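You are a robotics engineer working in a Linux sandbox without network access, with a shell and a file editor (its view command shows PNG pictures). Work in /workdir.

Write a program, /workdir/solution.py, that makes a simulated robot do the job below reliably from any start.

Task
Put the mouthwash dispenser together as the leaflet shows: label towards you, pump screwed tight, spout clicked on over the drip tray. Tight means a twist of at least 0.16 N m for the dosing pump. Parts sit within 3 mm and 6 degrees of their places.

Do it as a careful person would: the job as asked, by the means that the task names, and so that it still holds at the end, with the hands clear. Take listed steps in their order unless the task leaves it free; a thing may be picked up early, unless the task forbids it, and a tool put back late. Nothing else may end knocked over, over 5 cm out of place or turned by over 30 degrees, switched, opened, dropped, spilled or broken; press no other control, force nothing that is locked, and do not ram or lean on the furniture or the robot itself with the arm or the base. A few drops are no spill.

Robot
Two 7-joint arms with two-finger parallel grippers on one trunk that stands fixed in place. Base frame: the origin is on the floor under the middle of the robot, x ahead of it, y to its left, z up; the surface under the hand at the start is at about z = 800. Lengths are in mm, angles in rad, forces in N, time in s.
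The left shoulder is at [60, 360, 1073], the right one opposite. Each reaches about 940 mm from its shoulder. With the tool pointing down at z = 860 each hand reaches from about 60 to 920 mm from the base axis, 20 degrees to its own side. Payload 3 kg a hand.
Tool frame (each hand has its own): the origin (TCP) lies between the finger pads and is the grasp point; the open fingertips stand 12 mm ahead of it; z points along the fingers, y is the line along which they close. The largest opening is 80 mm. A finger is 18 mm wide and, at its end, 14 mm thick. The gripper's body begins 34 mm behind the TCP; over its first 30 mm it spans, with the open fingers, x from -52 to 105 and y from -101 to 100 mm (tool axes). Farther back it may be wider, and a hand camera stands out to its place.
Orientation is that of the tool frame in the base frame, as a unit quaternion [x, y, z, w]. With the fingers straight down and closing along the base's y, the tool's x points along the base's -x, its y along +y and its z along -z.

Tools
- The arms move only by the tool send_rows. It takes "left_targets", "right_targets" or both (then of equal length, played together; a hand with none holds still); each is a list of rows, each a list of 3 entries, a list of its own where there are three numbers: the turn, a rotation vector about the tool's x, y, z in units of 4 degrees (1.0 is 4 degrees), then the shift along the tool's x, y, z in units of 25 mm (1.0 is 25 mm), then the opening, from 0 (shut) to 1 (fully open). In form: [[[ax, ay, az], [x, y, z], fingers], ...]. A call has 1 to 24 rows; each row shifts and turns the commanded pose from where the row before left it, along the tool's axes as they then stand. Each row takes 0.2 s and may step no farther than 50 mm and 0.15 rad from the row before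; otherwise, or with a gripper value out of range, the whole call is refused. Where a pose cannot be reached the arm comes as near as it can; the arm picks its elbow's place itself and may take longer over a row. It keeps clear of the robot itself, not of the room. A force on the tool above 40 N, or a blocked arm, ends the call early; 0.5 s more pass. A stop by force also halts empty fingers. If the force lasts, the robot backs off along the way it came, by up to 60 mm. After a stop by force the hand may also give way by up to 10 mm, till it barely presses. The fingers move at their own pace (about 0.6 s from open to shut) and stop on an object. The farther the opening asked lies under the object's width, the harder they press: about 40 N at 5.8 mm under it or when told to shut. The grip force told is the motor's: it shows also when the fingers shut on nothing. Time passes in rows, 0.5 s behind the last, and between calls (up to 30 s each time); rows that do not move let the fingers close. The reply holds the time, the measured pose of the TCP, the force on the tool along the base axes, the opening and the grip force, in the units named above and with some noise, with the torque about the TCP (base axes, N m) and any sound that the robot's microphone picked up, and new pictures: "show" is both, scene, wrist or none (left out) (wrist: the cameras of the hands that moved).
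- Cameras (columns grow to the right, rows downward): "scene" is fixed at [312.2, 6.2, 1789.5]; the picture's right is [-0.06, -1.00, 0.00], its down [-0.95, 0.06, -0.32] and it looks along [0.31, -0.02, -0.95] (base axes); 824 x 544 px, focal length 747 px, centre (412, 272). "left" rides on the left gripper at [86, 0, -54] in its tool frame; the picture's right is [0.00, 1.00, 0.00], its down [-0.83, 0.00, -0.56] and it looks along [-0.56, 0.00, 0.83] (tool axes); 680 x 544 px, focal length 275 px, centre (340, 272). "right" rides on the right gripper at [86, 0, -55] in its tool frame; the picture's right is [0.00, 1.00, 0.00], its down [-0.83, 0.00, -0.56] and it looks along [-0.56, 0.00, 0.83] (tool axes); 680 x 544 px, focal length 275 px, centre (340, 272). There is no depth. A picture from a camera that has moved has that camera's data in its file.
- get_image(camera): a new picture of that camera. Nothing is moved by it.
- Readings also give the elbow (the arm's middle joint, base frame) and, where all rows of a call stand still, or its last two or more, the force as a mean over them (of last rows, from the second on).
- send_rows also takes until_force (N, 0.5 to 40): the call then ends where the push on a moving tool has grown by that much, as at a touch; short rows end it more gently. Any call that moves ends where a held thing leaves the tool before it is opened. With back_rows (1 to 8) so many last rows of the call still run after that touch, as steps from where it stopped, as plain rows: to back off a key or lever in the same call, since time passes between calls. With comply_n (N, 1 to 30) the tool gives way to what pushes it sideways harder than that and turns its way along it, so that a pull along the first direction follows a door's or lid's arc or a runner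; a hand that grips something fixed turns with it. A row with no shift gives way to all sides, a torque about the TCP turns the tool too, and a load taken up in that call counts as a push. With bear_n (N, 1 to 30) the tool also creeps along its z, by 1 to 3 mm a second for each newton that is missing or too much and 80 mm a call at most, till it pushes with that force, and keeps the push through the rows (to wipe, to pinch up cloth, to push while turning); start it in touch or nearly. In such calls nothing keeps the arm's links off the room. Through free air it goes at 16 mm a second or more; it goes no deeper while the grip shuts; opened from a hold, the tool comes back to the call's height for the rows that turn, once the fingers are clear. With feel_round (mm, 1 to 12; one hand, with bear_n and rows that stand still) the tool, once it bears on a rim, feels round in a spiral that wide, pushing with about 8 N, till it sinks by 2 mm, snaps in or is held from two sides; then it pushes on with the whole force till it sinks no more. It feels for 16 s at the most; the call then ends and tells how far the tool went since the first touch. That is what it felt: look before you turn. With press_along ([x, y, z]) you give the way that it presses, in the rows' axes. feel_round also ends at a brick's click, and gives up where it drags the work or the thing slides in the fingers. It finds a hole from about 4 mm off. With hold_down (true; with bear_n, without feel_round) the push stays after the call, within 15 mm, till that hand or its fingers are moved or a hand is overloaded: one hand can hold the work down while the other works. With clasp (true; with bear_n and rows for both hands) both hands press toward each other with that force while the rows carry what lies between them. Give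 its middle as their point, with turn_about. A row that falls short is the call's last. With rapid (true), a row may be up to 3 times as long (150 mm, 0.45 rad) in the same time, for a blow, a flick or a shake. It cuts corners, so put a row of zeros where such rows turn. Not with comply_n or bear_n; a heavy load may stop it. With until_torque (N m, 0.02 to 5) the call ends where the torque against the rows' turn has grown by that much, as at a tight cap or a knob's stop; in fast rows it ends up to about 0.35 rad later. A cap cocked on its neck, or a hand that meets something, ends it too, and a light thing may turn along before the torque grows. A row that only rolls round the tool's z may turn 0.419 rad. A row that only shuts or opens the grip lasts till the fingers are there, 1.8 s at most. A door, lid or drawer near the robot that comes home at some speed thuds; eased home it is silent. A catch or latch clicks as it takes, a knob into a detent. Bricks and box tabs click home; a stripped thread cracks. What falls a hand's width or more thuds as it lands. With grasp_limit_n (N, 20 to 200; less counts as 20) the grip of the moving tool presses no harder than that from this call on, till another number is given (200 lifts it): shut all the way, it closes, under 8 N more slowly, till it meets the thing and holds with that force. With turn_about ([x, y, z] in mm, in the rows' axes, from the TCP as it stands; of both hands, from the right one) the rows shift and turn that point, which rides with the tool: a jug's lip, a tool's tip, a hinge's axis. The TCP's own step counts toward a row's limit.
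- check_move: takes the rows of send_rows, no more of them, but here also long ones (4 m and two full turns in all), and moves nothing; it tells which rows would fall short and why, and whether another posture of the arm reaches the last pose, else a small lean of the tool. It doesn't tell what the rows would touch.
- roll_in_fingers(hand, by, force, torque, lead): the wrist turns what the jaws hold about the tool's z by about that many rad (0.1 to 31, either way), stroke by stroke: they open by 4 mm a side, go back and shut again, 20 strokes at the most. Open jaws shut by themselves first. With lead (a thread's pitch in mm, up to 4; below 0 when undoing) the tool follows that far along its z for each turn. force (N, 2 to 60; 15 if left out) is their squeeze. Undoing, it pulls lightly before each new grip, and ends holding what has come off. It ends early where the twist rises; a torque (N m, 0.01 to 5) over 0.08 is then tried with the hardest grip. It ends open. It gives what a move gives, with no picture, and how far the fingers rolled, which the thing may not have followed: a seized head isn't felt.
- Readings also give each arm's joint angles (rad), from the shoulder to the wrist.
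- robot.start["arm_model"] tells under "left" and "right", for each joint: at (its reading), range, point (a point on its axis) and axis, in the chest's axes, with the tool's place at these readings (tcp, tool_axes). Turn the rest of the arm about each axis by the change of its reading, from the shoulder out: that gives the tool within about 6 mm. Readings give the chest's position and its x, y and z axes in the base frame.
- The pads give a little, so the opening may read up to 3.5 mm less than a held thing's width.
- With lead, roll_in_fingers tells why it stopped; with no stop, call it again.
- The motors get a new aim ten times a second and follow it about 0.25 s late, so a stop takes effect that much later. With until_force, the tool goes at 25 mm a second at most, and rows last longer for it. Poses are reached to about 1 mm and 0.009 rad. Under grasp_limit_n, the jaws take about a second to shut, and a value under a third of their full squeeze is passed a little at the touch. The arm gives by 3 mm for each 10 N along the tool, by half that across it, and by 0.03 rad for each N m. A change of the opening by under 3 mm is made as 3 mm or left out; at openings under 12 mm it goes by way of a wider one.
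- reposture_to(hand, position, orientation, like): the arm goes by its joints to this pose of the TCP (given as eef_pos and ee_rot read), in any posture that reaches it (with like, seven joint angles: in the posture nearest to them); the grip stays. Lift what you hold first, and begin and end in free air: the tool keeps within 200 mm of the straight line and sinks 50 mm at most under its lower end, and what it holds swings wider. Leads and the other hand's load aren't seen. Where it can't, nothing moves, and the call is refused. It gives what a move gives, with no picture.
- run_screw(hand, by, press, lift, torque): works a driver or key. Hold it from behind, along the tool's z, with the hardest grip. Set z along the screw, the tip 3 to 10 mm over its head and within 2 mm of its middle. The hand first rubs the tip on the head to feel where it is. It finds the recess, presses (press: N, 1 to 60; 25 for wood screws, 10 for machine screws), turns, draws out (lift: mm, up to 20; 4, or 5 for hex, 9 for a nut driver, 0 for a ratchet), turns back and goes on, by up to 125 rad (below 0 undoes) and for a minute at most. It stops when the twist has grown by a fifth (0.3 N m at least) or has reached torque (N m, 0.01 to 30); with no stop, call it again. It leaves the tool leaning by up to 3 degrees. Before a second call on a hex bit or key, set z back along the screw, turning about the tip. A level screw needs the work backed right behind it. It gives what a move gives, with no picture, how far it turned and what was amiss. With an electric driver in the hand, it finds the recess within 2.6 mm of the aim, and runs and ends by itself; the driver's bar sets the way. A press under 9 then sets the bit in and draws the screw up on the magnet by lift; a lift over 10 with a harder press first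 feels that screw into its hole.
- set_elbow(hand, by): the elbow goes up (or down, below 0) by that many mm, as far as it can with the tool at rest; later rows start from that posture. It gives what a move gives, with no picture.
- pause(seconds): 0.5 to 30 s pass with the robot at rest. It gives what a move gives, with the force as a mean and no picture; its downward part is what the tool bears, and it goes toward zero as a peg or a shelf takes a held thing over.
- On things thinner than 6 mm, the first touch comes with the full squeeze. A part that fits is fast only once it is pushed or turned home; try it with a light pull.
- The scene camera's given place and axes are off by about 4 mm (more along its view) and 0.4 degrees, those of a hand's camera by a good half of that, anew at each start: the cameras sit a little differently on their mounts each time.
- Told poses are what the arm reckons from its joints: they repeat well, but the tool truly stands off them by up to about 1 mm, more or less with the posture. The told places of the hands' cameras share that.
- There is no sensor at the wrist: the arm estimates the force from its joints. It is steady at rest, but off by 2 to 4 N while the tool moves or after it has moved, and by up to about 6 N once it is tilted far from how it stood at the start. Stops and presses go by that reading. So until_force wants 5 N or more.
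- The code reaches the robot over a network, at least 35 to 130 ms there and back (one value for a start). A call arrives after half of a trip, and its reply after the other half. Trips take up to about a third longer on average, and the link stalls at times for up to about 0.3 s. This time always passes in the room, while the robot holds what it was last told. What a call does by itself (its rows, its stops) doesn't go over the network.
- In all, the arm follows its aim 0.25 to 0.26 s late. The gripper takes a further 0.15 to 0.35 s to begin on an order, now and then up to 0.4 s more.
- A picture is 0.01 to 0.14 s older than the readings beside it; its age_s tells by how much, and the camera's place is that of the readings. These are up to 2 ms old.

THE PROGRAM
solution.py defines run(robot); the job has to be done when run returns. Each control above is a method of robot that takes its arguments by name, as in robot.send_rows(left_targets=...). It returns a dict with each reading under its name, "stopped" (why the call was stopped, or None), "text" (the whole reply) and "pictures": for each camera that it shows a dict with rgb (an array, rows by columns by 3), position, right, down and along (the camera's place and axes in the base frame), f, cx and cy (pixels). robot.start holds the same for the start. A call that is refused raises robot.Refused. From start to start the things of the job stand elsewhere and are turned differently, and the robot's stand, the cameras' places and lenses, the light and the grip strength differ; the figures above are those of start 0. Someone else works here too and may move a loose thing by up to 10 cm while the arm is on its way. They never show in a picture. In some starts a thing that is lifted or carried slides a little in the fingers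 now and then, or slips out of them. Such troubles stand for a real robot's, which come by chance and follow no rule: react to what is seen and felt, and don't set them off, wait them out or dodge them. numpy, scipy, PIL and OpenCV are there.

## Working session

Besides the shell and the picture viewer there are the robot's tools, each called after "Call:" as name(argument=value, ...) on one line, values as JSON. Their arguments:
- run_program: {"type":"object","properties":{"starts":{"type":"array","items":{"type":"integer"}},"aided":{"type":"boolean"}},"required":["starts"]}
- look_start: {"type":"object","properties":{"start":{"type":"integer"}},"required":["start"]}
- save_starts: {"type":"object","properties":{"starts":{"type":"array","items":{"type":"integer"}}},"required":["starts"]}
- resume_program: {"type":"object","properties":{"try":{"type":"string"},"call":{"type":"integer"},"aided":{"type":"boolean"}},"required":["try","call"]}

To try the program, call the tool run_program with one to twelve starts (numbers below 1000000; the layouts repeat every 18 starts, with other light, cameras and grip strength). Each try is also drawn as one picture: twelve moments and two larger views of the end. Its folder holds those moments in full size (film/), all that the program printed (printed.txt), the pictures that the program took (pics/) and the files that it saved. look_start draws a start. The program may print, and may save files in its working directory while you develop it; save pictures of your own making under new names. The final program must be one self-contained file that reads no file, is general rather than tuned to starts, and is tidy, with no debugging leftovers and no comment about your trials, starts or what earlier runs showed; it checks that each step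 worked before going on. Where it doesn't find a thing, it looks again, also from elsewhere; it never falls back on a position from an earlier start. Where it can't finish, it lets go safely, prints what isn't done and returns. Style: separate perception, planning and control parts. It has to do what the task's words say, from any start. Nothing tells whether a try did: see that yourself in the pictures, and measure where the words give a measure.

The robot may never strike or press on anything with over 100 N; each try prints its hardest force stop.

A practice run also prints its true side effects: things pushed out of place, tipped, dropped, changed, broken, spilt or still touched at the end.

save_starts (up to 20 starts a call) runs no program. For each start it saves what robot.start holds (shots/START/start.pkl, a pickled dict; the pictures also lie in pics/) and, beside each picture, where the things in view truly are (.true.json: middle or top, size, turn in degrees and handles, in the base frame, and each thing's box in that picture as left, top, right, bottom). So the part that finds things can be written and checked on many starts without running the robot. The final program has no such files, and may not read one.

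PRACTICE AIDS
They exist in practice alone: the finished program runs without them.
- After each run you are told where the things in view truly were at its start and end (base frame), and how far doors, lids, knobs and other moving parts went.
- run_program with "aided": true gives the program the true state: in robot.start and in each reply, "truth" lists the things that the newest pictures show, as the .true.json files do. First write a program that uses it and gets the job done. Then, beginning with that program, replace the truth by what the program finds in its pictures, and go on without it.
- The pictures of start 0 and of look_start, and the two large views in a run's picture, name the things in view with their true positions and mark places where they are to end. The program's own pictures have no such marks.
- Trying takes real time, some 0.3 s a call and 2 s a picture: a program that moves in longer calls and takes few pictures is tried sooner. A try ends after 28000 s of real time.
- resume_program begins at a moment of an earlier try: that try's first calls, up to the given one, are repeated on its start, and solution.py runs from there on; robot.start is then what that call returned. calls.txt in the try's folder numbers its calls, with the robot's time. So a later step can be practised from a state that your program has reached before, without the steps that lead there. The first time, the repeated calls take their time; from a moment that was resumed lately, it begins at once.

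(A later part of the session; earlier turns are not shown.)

Call:
run_program(starts=[72,73,74,75,76,77,78,79,80,81,82,83], aided=true)

```text
start 72: the program ran to its end; ended at 756 s after 413 calls; force stops 0; side effects: none; picture: runs/022_start72/film.png
truly, at the start (base frame, mm): drip tray middle [736.0, 72.0, 820.0], turned 88.0 degrees; drip grate middle [592.0, -91.0, 825.0], turned 58.0 degrees; square mouthwash bottle middle [633.0, 174.0, 865.0], turned -119.0 degrees; dosing pump middle [752.0, -249.0, 819.0], turned -96.0 degrees; pump spout middle [726.0, 211.0, 818.0], turned 50.0 degrees; dispenser stand middle [600.0, 40.0, 830.0], turned -90.0 degrees; cleaning check card middle [630.0, -440.0, 800.0], turned -88.0 degrees; grey work board middle [640.0, 40.0, 857.0], turned -90.0 degrees; check stamp middle [800.0, -360.0, 834.0], turned -90.0 degrees; measuring jug middle [870.0, 370.0, 872.0], turned 140.0 degrees
truly, at the end (base frame, mm): drip tray middle [601.0, 4.0, 834.0], turned 0.0 degrees; drip grate middle [600.0, 4.0, 849.0], turned -90.0 degrees; square mouthwash bottle middle [600.0, 76.0, 879.0], turned -89.0 degrees; dosing pump middle [600.0, 76.0, 896.0], turned -178.0 degrees; pump spout middle [600.0, 48.0, 959.0], turned -90.0 degrees; cleaning check card middle [630.0, -440.0, 800.0], turned -88.0 degrees; mug middle [700.0, 570.0, 847.0], turned 0.0 degrees
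truly, parts that move: ink pad lid turns from 0 (shut) to 180 (open) degrees: 180 at the start, 180 to 180 on the way, 180 at the end
92 INJECTED drop of tray at [599.1   4.6 887.3]
98 Setback: the left hand was stopped: injected.
102 Setback: the tray slipped out of the jaws.
183 INJECTED drop of grate at [576.3 -74.1 900.2]
185 Setback: the left hand was stopped: injected.
189 Setback: the grate slipped out of the jaws.
232 Setback: the left hand was stopped: stopped in row 5 (left hand): the held thing left the tool; the commanded pose is now the measured one.
235 Setback: the grate slipped out of the jaws.
317 INJECTED drop of bottle at [631.5 167.8 971.3]
319 Setback: the left hand was stopped: injected.
322 Setback: the bottle slipped out of the jaws.
397 INJECTED drop of pump at [ 699.5 -123.9  996.7]
405 Setback: the right hand was stopped: injected.
409 Setback: the pump slipped out of the jaws.
461 Setback: the right hand was stopped: stopped in row 17 (right hand): the held thing left the tool; the commanded pose is now the measured one.
465 Setback: the pump slipped out of the jaws.
650 INJECTED drop of spout at [ 705.4  188.5 1011.9]
653 Setback: the left hand was stopped: injected.
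657 Setback: the spout slipped out of the jaws.
756 The dispenser is put together.
756 real 1822 s

start 73: the program ran to its end; ended at 1036 s after 479 calls; force stops 0; side effects: none; picture: runs/022_start73/film.png
truly, at the start (base frame, mm): drip tray middle [667.0, 124.0, 820.0], turned -80.0 degrees; drip grate middle [740.0, -255.0, 820.0], turned 80.0 degrees; square mouthwash bottle middle [557.0, 12.0, 865.0], turned 168.0 degrees; dosing pump middle [523.0, -307.0, 817.0], turned -110.0 degrees; pump spout middle [710.0, -44.0, 818.0], turned -157.0 degrees; glass cleaner spray trigger middle [863.0, 365.0, 1025.0], turned to -0.0 degrees (shut 0.0, open 20.0); measuring jug middle [870.0, 220.0, 872.0], turned 140.0 degrees; mug middle [700.0, 420.0, 847.0], turned 0.0 degrees; bathroom cleaner spray trigger middle [823.0, 485.0, 1025.0], turned to -0.0 degrees (shut 0.0, open 20.0); cleaning check card middle [630.0, -590.0, 800.0], turned -88.0 degrees; glass cleaner spray middle [900.0, 365.0, 935.0], turned 0.0 degrees; check stamp middle [800.0, -510.0, 834.0], turned -90.0 degrees; dispenser stand middle [600.0, -110.0, 830.0], turned -90.0 degrees; bathroom cleaner spray middle [860.0, 485.0, 935.0], turned 0.0 degrees; grey work board middle [640.0, -110.0, 857.0], turned -90.0 degrees; new toilet roll middle [910.0, -420.0, 857.0], turned 0.0 degrees
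truly, at the end (base frame, mm): drip tray middle [600.0, -146.0, 834.0], turned -180.0 degrees; drip grate middle [600.0, -146.0, 849.0], turned -90.0 degrees; square mouthwash bottle middle [600.0, -74.0, 879.0], turned -90.0 degrees; dosing pump middle [600.0, -74.0, 896.0], turned -13.0 degrees; pump spout middle [599.0, -101.0, 959.0], turned -92.0 degrees; mug middle [700.0, 420.0, 847.0], turned 0.0 degrees; cleaning check card middle [630.0, -590.0, 800.0], turned -88.0 degrees
truly, parts that move: glass cleaner spray trigger turns from 0 (shut) to 20 (open) degrees: -0 at the start, -0 to -0 on the way, -0 at the end; bathroom cleaner spray trigger turns from 0 (shut) to 20 (open) degrees: -0 at the start, -0 to -0 on the way, -0 at the end; second drawer unit drawer slides from 0 (shut) to 535 (open) mm: 0 at the start, 0 to 0 on the way, 0 at the end
105 INJECTED drop of tray at [ 599.8 -145.4  863.3]
107 Setback: the left hand was stopped: injected.
112 Setback: the tray slipped out of the jaws.
156 INJECTED drop of grate at [ 665.  -192.8  900.3]
162 Setback: the right hand was stopped: injected.
166 Setback: the grate slipped out of the jaws.
200 Setback: the grate is not where it was.
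290 INJECTED drop of bottle at [580.8 -36.1 961.5]
295 Setback: the left hand was stopped: injected.
300 Setback: the bottle slipped out of the jaws.
448 INJECTED drop of pump at [ 604.3  -69.1 1050.1]
449 Setback: the left hand was stopped: injected.
454 Setback: the pump slipped out of the jaws.
582 INJECTED drop of spout at [ 623.3  -67.  1009.8]
587 Setback: the left hand was stopped: injected.
591 Setback: the spout slipped out of the jaws.
718 Setback: the spout couldn't be brought to its seat with that grip.
789 Setback: the right hand was stopped: stopped in row 17 (right hand): the held thing left the tool; the commanded pose is now the measured one.
793 Setback: the spout slipped out of the jaws.
961 HAND OVER spout [543.6  22.8 907.5] head 166 lean 30 [495.8  38.1 910. ] head -33 lean 74
1036 The dispenser is put together.
1036 real 2456 s

start 74: the program ran to its end; ended at 735 s after 351 calls; force stops 0; side effects: none; picture: runs/022_start74/film.png
truly, at the start (base frame, mm): drip tray middle [779.0, 208.0, 820.0], turned -75.0 degrees; drip grate middle [755.0, 112.0, 820.0], turned 91.0 degrees; square mouthwash bottle middle [744.0, -152.0, 865.0], turned -91.0 degrees; dosing pump middle [787.0, -268.0, 822.0], turned -22.0 degrees; pump spout middle [841.0, -236.0, 818.0], turned -90.0 degrees; dispenser stand middle [700.0, -10.0, 830.0], turned -90.0 degrees; grey work board middle [740.0, -10.0, 857.0], turned -90.0 degrees; mug middle [800.0, 520.0, 847.0], turned 0.0 degrees; glass cleaner spray trigger middle [963.0, 465.0, 1025.0], turned to -0.0 degrees (shut 0.0, open 20.0)
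truly, at the end (base frame, mm): drip tray middle [700.0, -46.0, 834.0], turned -180.0 degrees; drip grate middle [700.0, -46.0, 849.0], turned -90.0 degrees; square mouthwash bottle middle [700.0, 26.0, 879.0], turned -89.0 degrees; dosing pump middle [700.0, 26.0, 896.0], turned 170.0 degrees; pump spout middle [700.0, -1.0, 959.0], turned -90.0 degrees
truly, parts that move: glass cleaner spray trigger turns from 0 (shut) to 20 (open) degrees: -0 at the start, -0 to -0 on the way, -0 at the end; ink pad lid turns from 0 (shut) to 180 (open) degrees: 180 at the start, 180 to 180 on the way, 180 at the end; bathroom cleaner spray trigger turns from 0 (shut) to 20 (open) degrees: -0 at the start, -0 to -0 on the way, -0 at the end
180 INJECTED drop of tray at [701.1 -46.8 862.2]
188 Setback: the left hand was stopped: injected.
192 Setback: the tray slipped out of the jaws.
236 INJECTED drop of grate at [730.1  59.3 900.2]
240 Setback: the left hand was stopped: injected.
244 Setback: the grate slipped out of the jaws.
370 INJECTED drop of pump at [ 742.  -256.3  854.6]
372 Setback: the right hand was stopped: injected.
376 Setback: the pump slipped out of the jaws.
593 INJECTED drop of spout at [ 838.1 -302.4  999.7]
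599 Setback: the right hand was stopped: injected.
603 Setback: the spout slipped out of the jaws.
681 Setback: the spout doesn't sit right.
735 The dispenser is put together.
735 real 1858 s

start 75: the program did not end by itself; ended at 6026 s after 2293 calls; force stops 0; side effects: gd pump on the floor; picture: runs/022_start75/film.png
truly, at the start (base frame, mm): drip tray middle [594.0, 336.0, 818.0], turned -140.0 degrees; drip grate middle [618.0, 137.0, 820.0], turned 178.0 degrees; square mouthwash bottle middle [795.0, 184.0, 865.0], turned 49.0 degrees; dosing pump middle [620.0, -6.0, 822.0], turned -96.0 degrees; pump spout middle [797.0, 311.0, 818.0], turned 41.0 degrees; dispenser stand middle [700.0, 90.0, 830.0], turned -90.0 degrees
truly, at the end (base frame, mm): drip tray middle [700.0, 54.0, 834.0], turned 90.0 degrees; drip grate middle [700.0, 55.0, 849.0], turned -90.0 degrees; square mouthwash bottle middle [700.0, 126.0, 879.0], turned -90.0 degrees; dosing pump middle [395.0, 916.0, 13.0], turned 87.0 degrees; pump spout middle [797.0, 311.0, 818.0], turned 41.0 degrees
truly, parts that move: glass cleaner spray trigger turns from 0 (shut) to 20 (open) degrees: -0 at the start, -0 to -0 on the way, -0 at the end; bathroom cleaner spray trigger turns from 0 (shut) to 20 (open) degrees: -0 at the start, -0 to -0 on the way, -0 at the end; ink pad lid turns from 0 (shut) to 180 (open) degrees: 180 at the start, 180 to 180 on the way, 180 at the end
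105 INJECTED drop of tray at [700.6  55.5 867.2]
107 Setback: the left hand was stopped: injected.
112 Setback: the tray slipped out of the jaws.
154 INJECTED drop of grate at [661.6  90.  899.2]
158 Setback: the left hand was stopped: injected.
162 Setback: the grate slipped out of the jaws.
315 INJECTED drop of bottle at [706.3 122.  946.4]
324 Setback: the left hand was stopped: injected.
329 Setback: the bottle slipped out of the jaws.
424 HAND OVER bottle [616.3 249.8 887. ] head -76 lean 52 [626.3 212.5 930.7] head 103 lean 54
490 INJECTED drop of pump at [ 670.6  112.3 1074.8]
498 Setback: the left hand was stopped: injected.
502 Setback: the pump slipped out of the jaws.
730 Setback: the pump is not in sight.
958 Setback: the pump is not in sight.
1190 Setback: the pump is not in sight.
1458 Setback: the pump is not in sight.
1720 Setback: the pump is not in sight.
1904 Setback: the pump is not in sight.
2168 Setback: the pump is not in sight.
2408 Setback: the pump is not in sight.
2668 Setback: the pump is not in sight.
2882 Setback: the pump is not in sight.
3170 Setback: the pump is not in sight.
3355 Setback: the pump is not in sight.
3595 Setback: the pump is not in sight.
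3852 Setback: the pump is not in sight.
4110 Setback: the pump is not in sight.
4380 Setback: the pump is not in sight.
4673 Setback: the pump is not in sight.
4967 Setback: the pump is not in sight.
5258 Setback: the pump is not in sight.
5552 Setback: the pump is not in sight.
5769 Setback: the pump is not in sight.
5992 Setback: the pump is not in sight.
6026 Not done: the pump is not in its place; the spout is not in its place; the pump is not tight; the spout is not clicked on.

start 76: the program ran to its end; ended at 830 s after 403 calls; force stops 0; side effects: none; picture: runs/022_start76/film.png
truly, at the start (base frame, mm): drip tray middle [693.0, 236.0, 819.0], turned 146.0 degrees; drip grate middle [673.0, -267.0, 825.0], turned 27.0 degrees; square mouthwash bottle middle [783.0, 47.0, 865.0], turned -95.0 degrees; dosing pump middle [620.0, -176.0, 822.0], turned -97.0 degrees; pump spout middle [666.0, 92.0, 818.0], turned 173.0 degrees; dispenser stand middle [700.0, -60.0, 830.0], turned -90.0 degrees; grey work board middle [740.0, -60.0, 857.0], turned -90.0 degrees; mug middle [800.0, 470.0, 847.0], turned 0.0 degrees
truly, at the end (base frame, mm): drip tray middle [700.0, -96.0, 834.0], turned 0.0 degrees; drip grate middle [700.0, -96.0, 849.0], turned -90.0 degrees; square mouthwash bottle middle [700.0, -24.0, 879.0], turned -90.0 degrees; dosing pump middle [700.0, -24.0, 896.0], turned 97.0 degrees; pump spout middle [700.0, -51.0, 959.0], turned -89.0 degrees
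truly, parts that move: glass cleaner spray trigger turns from 0 (shut) to 20 (open) degrees: -0 at the start, -0 to -0 on the way, -0 at the end
131 INJECTED drop of tray at [682.5 242.5 915.6]
134 Setback: the left hand was stopped: injected.
138 Setback: the tray slipped out of the jaws.
221 INJECTED drop of grate at [ 675.3 -226.3  901.6]
224 Setback: the right hand was stopped: injected.
228 Setback: the grate slipped out of the jaws.
316 INJECTED drop of bottle at [700.8 -24.3 946.1]
319 Setback: the left hand was stopped: injected.
324 Setback: the bottle slipped out of the jaws.
392 HAND OVER bottle [622.2 101.2 888.9] head 84 lean 59 [617.8  56.7 928.5] head 84 lean 46
458 INJECTED drop of pump at [ 612.9 -117.3  919.1]
460 Setback: the right hand was stopped: injected.
464 Setback: the pump slipped out of the jaws.
638 INJECTED drop of spout at [ 700.2  -23.2 1013.6]
645 Setback: the left hand was stopped: injected.
649 Setback: the spout slipped out of the jaws.
730 HAND OVER spout [623.2 -69.7 958.8] head -79 lean 90 [619.1 -49.9 959.2] head 12 lean 90
830 The dispenser is put together.
830 real 2161 s

start 77: the program ran to its end; ended at 1081 s after 564 calls; force stops 1, the hardest at 40 N; side effects: none; picture: runs/022_start77/film.png
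truly, at the start (base frame, mm): drip tray middle [571.0, 136.0, 820.0], turned 108.0 degrees; drip grate middle [681.0, 79.0, 820.0], turned 65.0 degrees; square mouthwash bottle middle [739.0, 165.0, 865.0], turned 75.0 degrees; dosing pump middle [671.0, -174.0, 822.0], turned 177.0 degrees; pump spout middle [561.0, -151.0, 812.0], turned -60.0 degrees; dispenser stand middle [650.0, -60.0, 830.0], turned -90.0 degrees; grey work board middle [690.0, -60.0, 857.0], turned -90.0 degrees; mug middle [750.0, 470.0, 847.0], turned 0.0 degrees; glass cleaner spray trigger middle [913.0, 415.0, 1025.0], turned to -0.0 degrees (shut 0.0, open 20.0); dispenser leaflet middle [933.0, -60.0, 933.0], turned -90.0 degrees; bathroom cleaner spray trigger middle [873.0, 535.0, 1025.0], turned to -0.0 degrees (shut 0.0, open 20.0); measuring jug middle [920.0, 270.0, 872.0], turned 140.0 degrees; cleaning check card middle [680.0, -540.0, 800.0], turned -88.0 degrees; check stamp middle [850.0, -460.0, 834.0], turned -90.0 degrees
truly, at the end (base frame, mm): drip tray middle [648.0, -96.0, 834.0], turned 91.0 degrees; drip grate middle [477.0, -171.0, 811.0], turned 80.0 degrees; square mouthwash bottle middle [739.0, 165.0, 865.0], turned 75.0 degrees; dosing pump middle [671.0, -174.0, 822.0], turned 177.0 degrees; pump spout middle [561.0, -151.0, 812.0], turned -60.0 degrees; cleaning check card middle [680.0, -540.0, 800.0], turned -88.0 degrees; mug middle [750.0, 470.0, 847.0], turned 0.0 degrees
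truly, parts that move: glass cleaner spray trigger turns from 0 (shut) to 20 (open) degrees: -0 at the start, -0 to -0 on the way, -0 at the end; bathroom cleaner spray trigger turns from 0 (shut) to 20 (open) degrees: -0 at the start, -0 to -0 on the way, -0 at the end; left cupboard door turns from 0 (shut) to 108 (open) degrees: 0 at the start, 0 to 0 on the way, 0 at the end
[ 587.9   64.  1015.7] head 144 lean 61 [ 551.4   96.4 1023. ] head 101 lean 98
644 Setback: the left hand couldn't take the grate over.
654 HAND OVER grate [593.1  69.3 960.5] head 167 lean 51 [547.9  90.  957. ] head 106 lean 98
672 Setback: the left hand couldn't take the grate over.
682 HAND OVER grate [593.7 -63.8 900.4] head 170 lean 61 [548.  -56.1 919.2] head -33 lean 88
700 Setback: the left hand couldn't take the grate over.
715 HAND OVER grate [ 556.  -204.1  940.5] head 56 lean 97 [ 584.6 -195.8  979.2] head -152 lean 75
734 Setback: the left hand couldn't take the grate over.
748 HAND OVER grate [ 588.5   63.7 1015.9] head 144 lean 61 [ 552.    96.1 1023.6] head 101 lean 98
766 Setback: the left hand couldn't take the grate over.
776 HAND OVER grate [593.5  68.8 960.3] head 167 lean 51 [548.3  89.6 956.5] head 105 lean 98
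795 Setback: the left hand couldn't take the grate over.
806 HAND OVER grate [593.  -64.3 900.4] head 170 lean 61 [547.3 -56.5 919.2] head -33 lean 88
821 Setback: the left hand couldn't take the grate over.
836 HAND OVER grate [ 555.6 -204.2  940.3] head 56 lean 98 [ 584.3 -195.9  978.9] head -152 lean 74
854 Setback: the left hand couldn't take the grate over.
868 HAND OVER grate [ 589.    63.9 1016.2] head 144 lean 61 [ 552.7   96.6 1023.5] head 101 lean 98
885 Setback: the left hand couldn't take the grate over.
896 HAND OVER grate [593.2  69.8 960. ] head 167 lean 51 [547.9  90.5 956.4] head 106 lean 98
911 Setback: the left hand couldn't take the grate over.
922 HAND OVER grate [593.1 -64.1 900.9] head 170 lean 61 [547.4 -56.  919.6] head -34 lean 88
939 Setback: the left hand couldn't take the grate over.
954 HAND OVER grate [ 556.7 -203.8  940.1] head 57 lean 98 [ 585.  -195.2  979. ] head -152 lean 74
972 Setback: the left hand couldn't take the grate over.
986 HAND OVER grate [ 590.6   63.1 1015.8] head 143 lean 61 [ 554.7   96.2 1024.2] head 101 lean 98
1003 Setback: the left hand couldn't take the grate over.
1014 HAND OVER grate [593.3  69.5 960.2] head 167 lean 51 [548.1  90.5 956.6] head 106 lean 98
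1032 Setback: the left hand couldn't take the grate over.
1042 HAND OVER grate [593.7 -64.7 900.6] head 169 lean 61 [547.9 -56.4 919.2] head -34 lean 88
1060 Setback: the left hand couldn't take the grate over.
1081 Not done: the grate is not in its place; the bottle is not in its place; the pump is not in its place; the spout is not in its place; the pump is not tight; the spout is not clicked on.
1081 real 2998 s

start 78: the program ran to its end; ended at 1117 s after 773 calls; force stops 0; side effects: none; picture: runs/022_start78/film.png
truly, at the start (base frame, mm): drip tray middle [451.0, -46.0, 819.0], turned -91.0 degrees; drip grate middle [690.0, -206.0, 820.0], turned 77.0 degrees; square mouthwash bottle middle [658.0, 37.0, 865.0], turned -32.0 degrees; dosing pump middle [565.0, -316.0, 822.0], turned 174.0 degrees; pump spout middle [681.0, -306.0, 818.0], turned 127.0 degrees; dispenser stand middle [550.0, -60.0, 830.0], turned -90.0 degrees; cleaning check card middle [580.0, -540.0, 800.0], turned -88.0 degrees; check stamp middle [750.0, -460.0, 834.0], turned -90.0 degrees; grey work board middle [590.0, -60.0, 857.0], turned -90.0 degrees; new toilet roll middle [860.0, -370.0, 857.0], turned 0.0 degrees
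truly, at the end (base frame, mm): drip tray middle [550.0, -95.0, 834.0], turned -180.0 degrees; drip grate middle [550.0, -95.0, 849.0], turned -90.0 degrees; square mouthwash bottle middle [550.0, -23.0, 879.0], turned -90.0 degrees; dosing pump middle [550.0, -23.0, 896.0], turned -45.0 degrees; pump spout middle [549.0, -51.0, 959.0], turned -94.0 degrees; mug middle [650.0, 470.0, 847.0], turned 0.0 degrees; cleaning check card middle [580.0, -540.0, 800.0], turned -88.0 degrees
truly, parts that move: bathroom cleaner spray trigger turns from 0 (shut) to 20 (open) degrees: -0 at the start, -0 to -0 on the way, -0 at the end; ink pad lid turns from 0 (shut) to 180 (open) degrees: 180 at the start, 180 to 180 on the way, 180 at the end; glass cleaner spray trigger turns from 0 (shut) to 20 (open) degrees: -0 at the start, -0 to -0 on the way, -0 at the end
104 INJECTED drop of tray at [550.3 -94.4 861.8]
106 Setback: the left hand was stopped: injected.
110 Setback: the tray slipped out of the jaws.
155 INJECTED drop of grate at [601.  -86.3 937.1]
162 Setback: the right hand was stopped: injected.
166 Setback: the grate slipped out of the jaws.
251 INJECTED drop of bottle at [614.8  11.9 969.5]
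254 Setback: the left hand was stopped: injected.
257 Setback: the bottle slipped out of the jaws.
334 INJECTED drop of pump at [ 499.3 -322.8  962. ]
338 Setback: the right hand was stopped: injected.
343 Setback: the pump slipped out of the jaws.
370 Setback: no hand can get at the pump.
398 Setback: no hand can get at the pump.
450 Setback: no hand can get at the pump.
502 Setback: no hand can get at the pump.
555 Setback: no hand can get at the pump.
802 Setback: the jaws missed the spout.
861 INJECTED drop of spout at [ 524.2 -189.8 1013. ]
872 Setback: the right hand was stopped: injected.
876 Setback: the spout slipped out of the jaws.
964 Setback: the spout couldn't be brought to its seat with that grip.
1036 HAND OVER spout [469.4 -53.9 908.4] head 18 lean 54 [473. -65. 911.] head 101 lean 60
1117 The dispenser is put together.
1117 real 2999 s

start 79: the program ran to its end; ended at 722 s after 354 calls; force stops 0; side effects: none; picture: runs/022_start79/film.png
truly, at the start (base frame, mm): drip tray middle [636.0, 155.0, 820.0], turned -176.0 degrees; drip grate middle [629.0, -224.0, 826.0], turned 69.0 degrees; square mouthwash bottle middle [841.0, 21.0, 865.0], turned 11.0 degrees; dosing pump middle [742.0, -269.0, 822.0], turned 93.0 degrees; pump spout middle [664.0, -314.0, 818.0], turned -168.0 degrees; dispenser stand middle [700.0, -60.0, 830.0], turned -90.0 degrees; cleaning check card middle [730.0, -540.0, 800.0], turned -88.0 degrees; grey work board middle [740.0, -60.0, 857.0], turned -90.0 degrees
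truly, at the end (base frame, mm): drip tray middle [700.0, -96.0, 834.0], turned 180.0 degrees; drip grate middle [700.0, -95.0, 849.0], turned -90.0 degrees; square mouthwash bottle middle [700.0, -23.0, 879.0], turned -90.0 degrees; dosing pump middle [700.0, -23.0, 896.0], turned -177.0 degrees; pump spout middle [700.0, -51.0, 959.0], turned -90.0 degrees
truly, parts that move: ink pad lid turns from 0 (shut) to 180 (open) degrees: 180 at the start, 180 to 180 on the way, 180 at the end; glass cleaner spray trigger turns from 0 (shut) to 20 (open) degrees: -0 at the start, -0 to -0 on the way, -0 at the end
92 INJECTED drop of tray at [700.4 -96.3 863.5]
97 Setback: the right hand was stopped: injected.
101 Setback: the tray slipped out of the jaws.
137 INJECTED drop of grate at [ 570.9 -187.6  850.4]
142 Setback: the right hand was stopped: injected.
146 Setback: the grate slipped out of the jaws.
235 INJECTED drop of bottle at [720.7  -5.4 968.7]
239 Setback: the left hand was stopped: injected.
244 Setback: the bottle slipped out of the jaws.
371 INJECTED drop of pump at [551.3  49.7 853.1]
384 Setback: the right hand was stopped: injected.
388 Setback: the pump slipped out of the jaws.
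566 INJECTED drop of spout at [ 693.2 -189.2  933.6]
569 Setback: the right hand was stopped: injected.
573 Setback: the spout slipped out of the jaws.
644 HAND OVER spout [611.4  77.3 972.5] head -59 lean 91 [633.1  82.9 947.9] head -139 lean 89
722 The dispenser is put together.
722 real 1858 s

start 80: the program ran to its end; ended at 691 s after 315 calls; force stops 0; side effects: none; picture: runs/022_start80/film.png
truly, at the start (base frame, mm): drip tray middle [647.0, 129.0, 820.0], turned -122.0 degrees; drip grate middle [698.0, -142.0, 825.0], turned 15.0 degrees; square mouthwash bottle middle [752.0, 120.0, 865.0], turned -72.0 degrees; dosing pump middle [623.0, -148.0, 822.0], turned 74.0 degrees; pump spout middle [829.0, 96.0, 818.0], turned 81.0 degrees; dispenser stand middle [700.0, -10.0, 830.0], turned -90.0 degrees; grey work board middle [740.0, -10.0, 857.0], turned -90.0 degrees; mug middle [800.0, 520.0, 847.0], turned 0.0 degrees; glass cleaner spray trigger middle [963.0, 465.0, 1025.0], turned to -0.0 degrees (shut 0.0, open 20.0)
truly, at the end (base frame, mm): drip tray middle [700.0, -46.0, 834.0], turned -180.0 degrees; drip grate middle [701.0, -45.0, 849.0], turned -90.0 degrees; square mouthwash bottle middle [700.0, 26.0, 879.0], turned -90.0 degrees; dosing pump middle [700.0, 26.0, 896.0], turned -8.0 degrees; pump spout middle [700.0, -2.0, 959.0], turned -90.0 degrees
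truly, parts that move: glass cleaner spray trigger turns from 0 (shut) to 20 (open) degrees: -0 at the start, -0 to -0 on the way, -0 at the end
162 INJECTED drop of grate at [ 693.3 -119.3  849.8]
165 Setback: the left hand was stopped: injected.
169 Setback: the grate slipped out of the jaws.
270 INJECTED drop of bottle at [699.5  26.4 945.7]
273 Setback: the left hand was stopped: injected.
276 Setback: the bottle slid in the jaws.
316 INJECTED drop of pump at [ 648.7 -131.7  943. ]
320 Setback: the right hand was stopped: injected.
324 Setback: the pump slipped out of the jaws.
523 INJECTED drop of spout at [ 726.1   58.  1011.5]
528 Setback: the left hand was stopped: injected.
532 Setback: the spout slipped out of the jaws.
609 HAND OVER spout [ 608.7 -148.2  980. ] head -107 lean 87 [ 632.3 -150.6  939.4] head -47 lean 92
691 The dispenser is put together.
691 real 1780 s

start 81: the program ran to its end; ended at 1127 s after 570 calls; force stops 0; side effects: none; picture: runs/022_start81/film.png
truly, at the start (base frame, mm): drip tray middle [551.0, 195.0, 819.0], turned -16.0 degrees; drip grate middle [636.0, -97.0, 825.0], turned 94.0 degrees; square mouthwash bottle middle [771.0, 81.0, 865.0], turned 3.0 degrees; dosing pump middle [688.0, -208.0, 822.0], turned -21.0 degrees; pump spout middle [701.0, 209.0, 818.0], turned -150.0 degrees; dispenser stand middle [650.0, 40.0, 830.0], turned -90.0 degrees; mug middle [750.0, 570.0, 847.0], turned 0.0 degrees; grey work board middle [690.0, 40.0, 857.0], turned -90.0 degrees; glass cleaner spray trigger middle [913.0, 515.0, 1025.0], turned to -0.0 degrees (shut 0.0, open 20.0); measuring jug middle [920.0, 370.0, 872.0], turned 140.0 degrees; bathroom cleaner spray trigger middle [873.0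, 635.0, 1025.0], turned to -0.0 degrees (shut 0.0, open 20.0); glass cleaner spray middle [950.0, 515.0, 935.0], turned 0.0 degrees; cleaning check card middle [680.0, -440.0, 800.0], turned -88.0 degrees
truly, at the end (base frame, mm): drip tray middle [650.0, 5.0, 834.0], turned 90.0 degrees; drip grate middle [651.0, 5.0, 849.0], turned -90.0 degrees; square mouthwash bottle middle [650.0, 77.0, 879.0], turned -90.0 degrees; dosing pump middle [650.0, 77.0, 896.0], turned 25.0 degrees; pump spout middle [650.0, 49.0, 959.0], turned -90.0 degrees; cleaning check card middle [680.0, -440.0, 800.0], turned -88.0 degrees
truly, parts that move: glass cleaner spray trigger turns from 0 (shut) to 20 (open) degrees: -0 at the start, -0 to -0 on the way, -0 at the end; bathroom cleaner spray trigger turns from 0 (shut) to 20 (open) degrees: -0 at the start, -0 to -0 on the way, -0 at the end; ink pad lid turns from 0 (shut) to 180 (open) degrees: 180 at the start, 180 to 180 on the way, 180 at the end
195 INJECTED drop of tray at [650.    5.3 861.5]
197 Setback: the left hand was stopped: injected.
201 Setback: the tray slipped out of the jaws.
246 INJECTED drop of grate at [656.7 -17.8 900.4]
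253 Setback: the left hand was stopped: injected.
257 Setback: the grate slipped out of the jaws.
300 Setback: the jaws missed the grate.
349 Setback: the jaws missed the grate.
396 HAND OVER grate [563.2 189.3 949.7] head -53 lean 91 [575.3 171.9 966.7] head -169 lean 61
462 INJECTED drop of bottle at [650.2  76.1 997.3]
468 Setback: the left hand was stopped: injected.
472 Setback: the bottle slipped out of the jaws.
569 HAND OVER bottle [584.7 -78.  893.9] head 57 lean 76 [ 556.2 -122.9  924.5] head 61 lean 58
602 Setback: the bottle couldn't be brought to its seat with that grip.
675 INJECTED drop of pump at [ 600.6 -101.1  959.2]
679 Setback: the left hand was stopped: injected.
684 Setback: the pump slipped out of the jaws.
902 INJECTED drop of spout at [ 657.7   90.2 1009. ]
906 Setback: the left hand was stopped: injected.
911 Setback: the spout slipped out of the jaws.
987 HAND OVER spout [558.   41.2 979.4] head 74 lean 88 [581.4  38.8 940. ] head -47 lean 92
1022 Setback: the spout couldn't be brought to its seat with that grip.
1127 The dispenser is put together.
1127 real 2769 s

start 82: the program ran to its end; ended at 1127 s after 554 calls; force stops 0; side effects: none; picture: runs/022_start82/film.png
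truly, at the start (base frame, mm): drip tray middle [797.0, 264.0, 820.0], turned 107.0 degrees; drip grate middle [599.0, 87.0, 819.0], turned 65.0 degrees; square mouthwash bottle middle [829.0, 163.0, 865.0], turned 125.0 degrees; dosing pump middle [680.0, -167.0, 826.0], turned 85.0 degrees; pump spout middle [772.0, -38.0, 818.0], turned 179.0 degrees; dispenser stand middle [700.0, 90.0, 830.0], turned -90.0 degrees; cleaning check card middle [730.0, -390.0, 800.0], turned -88.0 degrees; grey work board middle [740.0, 90.0, 857.0], turned -90.0 degrees; check stamp middle [900.0, -310.0, 834.0], turned -90.0 degrees; new toilet roll middle [1010.0, -220.0, 857.0], turned 0.0 degrees
truly, at the end (base frame, mm): drip tray middle [700.0, 54.0, 834.0], turned -90.0 degrees; drip grate middle [700.0, 54.0, 849.0], turned -91.0 degrees; square mouthwash bottle middle [699.0, 125.0, 879.0], turned -91.0 degrees; dosing pump middle [875.0, -106.0, 817.0], turned -171.0 degrees; pump spout middle [772.0, -38.0, 818.0], turned 179.0 degrees
truly, parts that move: glass cleaner spray trigger turns from 0 (shut) to 20 (open) degrees: -0 at the start, -0 to -0 on the way, -0 at the end; ink pad lid turns from 0 (shut) to 180 (open) degrees: 180 at the start, 180 to 180 on the way, 180 at the end
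174 Setback: the left hand was stopped: stopped in row 9 (left hand): the held thing left the tool; the commanded pose is now the measured one.
178 Setback: the tray slipped out of the jaws.
221 INJECTED drop of tray at [703.  218.3 913.2]
224 Setback: the left hand was stopped: injected.
228 Setback: the tray slipped out of the jaws.
326 INJECTED drop of grate at [616.9  83.7 901.4]
330 Setback: the right hand was stopped: injected.
333 Setback: the grate slipped out of the jaws.
427 Setback: the left hand fell short by 9 mm.
428 INJECTED drop of bottle at [728.  132.  977.2]
434 Setback: the left hand was stopped: injected.
438 Setback: the bottle slipped out of the jaws.
502 HAND OVER bottle [621.5 249.8 890.6] head -96 lean 42 [617.9 209.5 929.1] head 84 lean 31
565 INJECTED drop of pump at [664.2 -48.4 973. ]
568 Setback: the right hand was stopped: injected.
573 Setback: the pump slipped out of the jaws.
686 Setback: no hand can get at the pump.
730 Setback: no hand can get at the pump.
752 Setback: no hand can get at the pump.
774 Setback: no hand can get at the pump.
798 Setback: no hand can get at the pump.
822 Setback: no hand can get at the pump.
846 Setback: no hand can get at the pump.
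869 Setback: no hand can get at the pump.
893 Setback: no hand can get at the pump.
917 Setback: no hand can get at the pump.
938 Setback: no hand can get at the pump.
960 Setback: no hand can get at the pump.
981 Setback: no hand can get at the pump.
1003 Setback: no hand can get at the pump.
1025 Setback: no hand can get at the pump.
1048 Setback: no hand can get at the pump.
1070 Setback: no hand can get at the pump.
1092 Setback: no hand can get at the pump.
1114 Setback: no hand can get at the pump.
1127 Not done: the pump is not in its place; the spout is not in its place; the pump is not tight; the spout is not clicked on.
1127 real 2736 s

start 83: the program ran to its end; ended at 2328 s after 841 calls; force stops 0; side effects: none; picture: runs/022_start83/film.png
truly, at the start (base frame, mm): drip tray middle [580.0, 185.0, 819.0], turned 131.0 degrees; drip grate middle [779.0, -14.0, 820.0], turned 99.0 degrees; square mouthwash bottle middle [632.0, 17.0, 865.0], turned -151.0 degrees; dosing pump middle [801.0, -89.0, 826.0], turned -137.0 degrees; pump spout middle [675.0, -280.0, 818.0], turned 124.0 degrees; dispenser stand middle [650.0, -110.0, 830.0], turned -90.0 degrees; grey work board middle [690.0, -110.0, 857.0], turned -90.0 degrees; mug middle [750.0, 420.0, 847.0], turned 0.0 degrees
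truly, at the end (base frame, mm): drip tray middle [650.0, -146.0, 834.0], turned 0.0 degrees; drip grate middle [650.0, -145.0, 849.0], turned -90.0 degrees; square mouthwash bottle middle [649.0, -75.0, 879.0], turned -90.0 degrees; dosing pump middle [829.0, -161.0, 819.0], turned 7.0 degrees; pump spout middle [675.0, -280.0, 818.0], turned 124.0 degrees; mug middle [750.0, 420.0, 847.0], turned 0.0 degrees
truly, parts that move: glass cleaner spray trigger turns from 0 (shut) to 20 (open) degrees: -0 at the start, -0 to -0 on the way, -0 at the end; bathroom cleaner spray trigger turns from 0 (shut) to 20 (open) degrees: -0 at the start, -0 to -0 on the way, -0 at the end; second drawer unit drawer slides from 0 (shut) to 535 (open) mm: 0 at the start, 0 to 0 on the way, 0 at the end; ink pad lid turns from 0 (shut) to 180 (open) degrees: 180 at the start, 180 to 180 on the way, 180 at the end
106 Setback: the left hand was stopped: stopped in row 21 (left hand): the held thing left the tool; the commanded pose is now the measured one.
110 Setback: the tray slipped out of the jaws.
160 INJECTED drop of tray at [ 582.3 -145.   858.1]
162 Setback: the right hand was stopped: injected.
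167 Setback: the tray slipped out of the jaws.
253 INJECTED drop of grate at [ 677.1 -136.8  901.8]
261 Setback: the right hand was stopped: injected.
265 Setback: the grate slipped out of the jaws.
346 HAND OVER grate [573.2  50.  914.8] head -96 lean 60 [569.2  11.5 903.9] head -6 lean 46
411 INJECTED drop of bottle at [650.3 -73.8 946.6]
414 Setback: the left hand was stopped: injected.
418 Setback: the bottle slipped out of the jaws.
540 INJECTED drop of pump at [ 634.3 -215.5  920. ]
546 Setback: the right hand was stopped: injected.
551 Setback: the pump slipped out of the jaws.
778 Setback: the pump is not in sight.
1065 Setback: the pump is not in sight.
1286 Setback: the pump is not in sight.
1520 Setback: no hand can get at the pump.
1570 Setback: no hand can get at the pump.
1603 Setback: no hand can get at the pump.
1653 Setback: no hand can get at the pump.
1704 Setback: no hand can get at the pump.
1755 Setback: no hand can get at the pump.
1806 Setback: no hand can get at the pump.
1857 Setback: no hand can get at the pump.
1907 Setback: no hand can get at the pump.
1958 Setback: no hand can get at the pump.
2009 Setback: no hand can get at the pump.
2059 Setback: no hand can get at the pump.
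2110 Setback: no hand can get at the pump.
2161 Setback: no hand can get at the pump.
2212 Setback: no hand can get at the pump.
2242 Setback: no hand can get at the pump.
2293 Setback: no hand can get at the pump.
2328 Not done: the pump is not in its place; the spout is not in its place; the pump is not tight; the spout is not clicked on.
2328 real 5842 s
```

```bash
cd /workdir; t(){ awk -v a=$2 -v b=$3 '$1>=a && $1<=b' runs/022_start$1/trace.txt | grep -v "off seat" | cut -c1-200; }; echo 77; t 77 130 345 | head -70; echo 83; t 83 551 620;  t 83 1480 1530; echo 82; t 82 660 690;
```

```text
77
  132 Setback: the tray slipped out of the jaws.
  138   look 16 l [642.   70.9 986.7] head 80 lean 10 | tray? 0.28 [ -0.3 -27.7  28.2]
  144   look 17 l [629.5  31.2 993. ] head 0 lean 10 | tray? 0.22 [ -0.3 -27.7  28.2]
  150   look 18 l [638.6  12.5 992. ] head -80 lean 0 | tray? 0.21 [ -0.3 -27.7  28.2]
  150   find tray True [634.9  58.1 829.8] tilt 25 5s -0.18 0.81 0.63
  150 TAKE tray
  150    plan tray 49 holds; lS 0.5(0.4 w56), rS 0.5(0.4 w56), rS 0.6(0.4 w56), rS 1.0(0.4 w56)
  158   look 19 l [623.5  39.5 909.7] head -120 lean 13 | bottle 0.89 [-0.2 -0.3 -0.5], grate 0.90 [-0.2 -0.  -0.2], tray 0.83 [-0.3 -0.1 -0.2]
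  162   look 20 l [628.6  47.5 870.5] head -120 lean 13 | stand 0.76 [-0.3 -0.1 -0.2], grate 0.88 [-0.2  0.  -0.2], tray 0.79 [-0.4  0.  -0.4]
  169    jaws 0 -> 55.3
  171   look 21 l [631.5  53.2 859.5] head -120 lean 13 | stand 0.71 [-0.3 -0.1 -0.2], bottle 0.85 [-0.2 -0.3 -0.5], grate 0.86 [-0.  -0.1 -0.2], tray 0.79 [-0.6 -0.1 -1. ]
  171    plan tray 1 holds; lS 0.1(0.0 w55)
  175 SEAT tray
  176   look 22 l [650.6 -95.7 863.2] head -90 lean 12 | stand 0.82 [ 0.   0.1 -0.4], spout 0.82 [-0.2 -0.3 -0.1], tray 0.78 [-0.3 -0.8 -0.7]
  182    stop: the force on the tool changed by as much as w  [649.8 -96.2 846.3] F [-0.4 -0.7  1.9] w 55.3
  183    jaws 65 -> 65.2
  186   look 23 l [649.4 -84.3 905. ] head -90 lean 12 | stand 0.79 [-0.2 -0.2 -0.3], tray 0.84 [-0.2 -1.2 -0.8]
  186 TAKE grate
  186    plan grate 8 holds; lS 0.9(0.0 w3), lS 2.8(1.0 w3), lS 8.7(6.6 w3)
  194   look 24 l [661.9  88.6 899.6] head 65 lean 0 | stand 0.78 [-0.1 -0.1 -0.2], bottle 0.87 [-0.2 -0.3 -0.5], grate 0.93 [-0.2 -0.1 -0.2]
  197   look 25 l [661.9  87.4 859.4] head 65 lean 0 | stand 0.79 [-0.1 -0.1 -0.1], bottle 0.80 [-0.2 -0.3 -0.5], grate 0.93 [-0.2 -0.  -0.1]
  203    jaws 0 -> 2.3
  205   look 26 l [662.5  87.6 848. ] head 65 lean 0 | stand 0.80 [-0.  0.  0.], bottle 0.77 [-0.2 -0.3 -0.5], grate 0.87 [-0.5 -0.2  0.1]
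  205    plan grate 1 holds; lS 0.8(0.0 w2)
  205 INJECTED drop of grate at [667.4 -42.4 900.1]
  211    stop: injected  [667.4 -42.4 900.1] F [ 0.7 -0.5 -0.4] w 16.4
  211 Setback: the left hand was stopped: injected.
  212    jaws 0 -> 0.0
  215 Setback: the grate slipped out of the jaws.
  222   look 27 l [659.2 -15.9 990.9] head 80 lean 10 | grate? 0.23 [ -4.4 -13.2   0. ]
  228   look 28 l [647.6 -56.6 997.5] head -0 lean 10 | grate? 0.26 [ -4.4 -13.2   0. ]
  233   look 29 l [656.4 -75.5 995.5] head -80 lean 0 | grate? 0.25 [ -4.4 -13.2   0. ]
  233   find grate True [656.7 -44.5 842.3] tilt 179 93s 0.34 0.60 0.17 0.31 0.12 0.22 0.47 0.60 0.59 0.10 0.06 0.09 -0.24 0.24 0.59 0.60 0.77
  233 TAKE grate
  233    plan grate 33 holds; rH 29.6(10.8 w49), rH 29.7(10.8 w49), lH 29.7(10.9 w49), lH 29.7(10.9 w49)
  273   look 30 r [676.1 -40.7 928. ] head 72 lean 13 | stand 0.79 [ 0.  -0.  -0.2], pump 0.48 [ 0.2 -0.3 -0.2], spout 0.69 [-0.3 -0.6  0. ], tray 0.79, grate 0.75 [ -0.4  -0.3 -19.4]
  276   look 31 r [669.  -36.6 889.1] head 72 lean 14 | stand 0.78 [ 0.   0.2 -0. ], tray 0.80, grate 0.78 [ -0.5  -0.  -19.1]
  283    jaws 0 -> 40.3
  285    jaws 63 -> 62.5
  287 Setback: the jaws missed the grate.
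  290   look 32 r [659.4 -28.6 977.7] head 80 lean 0 | stand 0.64 [ 0.9 -0.3 -0. ], tray 0.70, grate? 0.22 [  2.5   9.  -19.1]
  296   look 33 r [648.2 -43.8 978.3] head -0 lean 10 | stand 0.60 [ 0.8 -0.4 -0.1], tray 0.59, grate? 0.26 [  2.5   9.  -19.1]
  302   look 34 r [663.6 -82.2 973.3] head -80 lean 10 | stand 0.68 [ 0.7 -0.3  0. ], grate? 0.23 [  2.5   9.  -19.1]
  302   find grate True [654.5 -53.5 842.8] tilt 180 86s 0.31 0.57 0.16 0.09 0.11 0.01 0.56 0.56 0.56 0.04 0.07 -0.09 0.16 0.10 0.55 0.57 0.73
  302 TAKE grate
  302    plan grate 68 holds; rH 29.4(10.6 w49), lH 29.4(10.6 w49), lH 29.5(10.6 w49), rH 29.5(10.6 w49)
  339   look 35 r [656.9 -47.3 922.2] head 92 lean 15 | stand 0.78 [ 0.6 -0.   0.1], pump 0.79 [ 0.5  0.4 -0.3], spout 0.85 [-0.2 -0.  -0.1], tray 0.80, grate 0.79 [  0.4  -0.2 -19. ]
  343   look 36 r [652.8 -57.1 883. ] head 92 lean 15 | stand 0.83 [ 0.5 -0.2  0.1], pump 0.78 [ 0.4  0.3 -0.2], spout 0.86 [-0.4  0.1  0.1], tray 0.75, grate 0.76 [  0.4  -0.2 -18.8]
83
  551 Setback: the pump slipped out of the jaws.
  555   look 56 r [ 648.9 -182.9  964.4] head 80 lean 0 | spout 0.82 [ 0.2 -0.5 -0.3], tray 0.70, grate 0.86, pump? 0.13 [-184.1  -37.7    9.4]
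  561   look 57 r [ 637.  -200.1  965.1] head -0 lean 10 | stand 0.71 [ 0.  -0.3  0.2], tray 0.53, grate 0.82, bottle 0.56, pump? 0.13 [-184.1  -37.7    9.4]
  568   look 58 r [ 646.2 -213.7  963.9] head -80 lean 0 | stand 0.77 [-0.1 -0.4  0.1], tray 0.58, grate 0.91, pump? 0.08 [-184.1  -37.7    9.4]
  568   find pump False [ 624.  -514.8  857.4] tilt 19 49s 0.13 0.10 0.29 0.04 0.32 0.10 0.11 0.02 0.18 0.18 0.14 0.32 0.15 0.21 -0.07 0.34 -0.02 0.25
  606   look 59 r [ 632.2 -477.1  988.5] head 80 lean 10 | pump? 0.10 [-205.  -353.8   38.4]
  611   look 60 r [ 615.4 -515.3  992.7] head 0 lean 10 | pump? 0.14 [-205.  -353.8   38.4]
  617   look 61 r [ 625.9 -530.1  993.7] head -80 lean 0 | pump? 0.13 [-205.  -353.8   38.4]
  617   find pump False [ 624.  -514.8  857.4] tilt 19 56s 0.13 0.06 0.06 0.09 0.17 0.13 0.09 0.02 -0.25 0.03 0.12 -0.49 0.14 0.19 -0.07 0.10 -0.49
 1508   look 136 r [ 828.2 -169.9  956. ] head 80 lean 10 | pump? 0.64 [-0.2 -0.8  0.1]
 1514   look 137 r [ 821.  -162.7  955.1] head -0 lean 10 | pump? 0.64 [-0.2 -0.8  0.1]
 1520   look 138 r [ 824.2 -200.5  950.5] head -95 lean 10 | pump? 0.58 [-0.2 -0.8  0.1]
 1520   find pump True [ 828.9 -161.2  818.2] tilt 75 60s 0.14 0.62 0.62 0.20 0.08 0.17 0.17 0.21 0.62 0.62 0.02 -0.06 0.25 0.19 0.20 0.62 0.70
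 1520 TAKE pump
 1520    plan pump 0 holds; 
 1520 Setback: no hand can get at the pump.
82
  677   look 67 r [ 863.9 -131.   950.3] head 65 lean 20 | pump? 0.57 [ 0.9  0.4 -0.9]
  682   look 68 r [ 847.4 -105.   951. ] head 0 lean 20 | spout 0.86 [ 0.2 -0.5 -0.2], pump? 0.65 [ 0.9  0.4 -0.9]
  686   look 69 r [849.7 -95.8 950.7] head -20 lean 20 | spout 0.71 [ 0.2 -0.5 -0.2], pump? 0.46 [ 0.9  0.4 -0.9]
  686   find pump True [ 875.1 -106.1  816.7] tilt 88 49s -0.73 0.62 0.62 0.22 0.13 0.11 0.17 0.22 0.62 0.62 0.21 0.18 0.10 0.17 0.18 0.62 0.67
  686 TAKE pump
  686    plan pump 0 holds; 
  686 Setback: no hand can get at the pump.
```

```bash
cd /workdir && python - <<'EOF'
import cv2,numpy as np
ims=[cv2.imread(f'runs/022_start{s}/dbg{n:03d}.jpg')[:470] for s,n in ((77,31),(77,36),(83,137),(83,138),(82,67),(82,68))]
cv2.imwrite('v/a.png',np.vstack([np.hstack(ims[i:i+2]) for i in (0,2,4)]))
EOF
```

```text
(no output)
```

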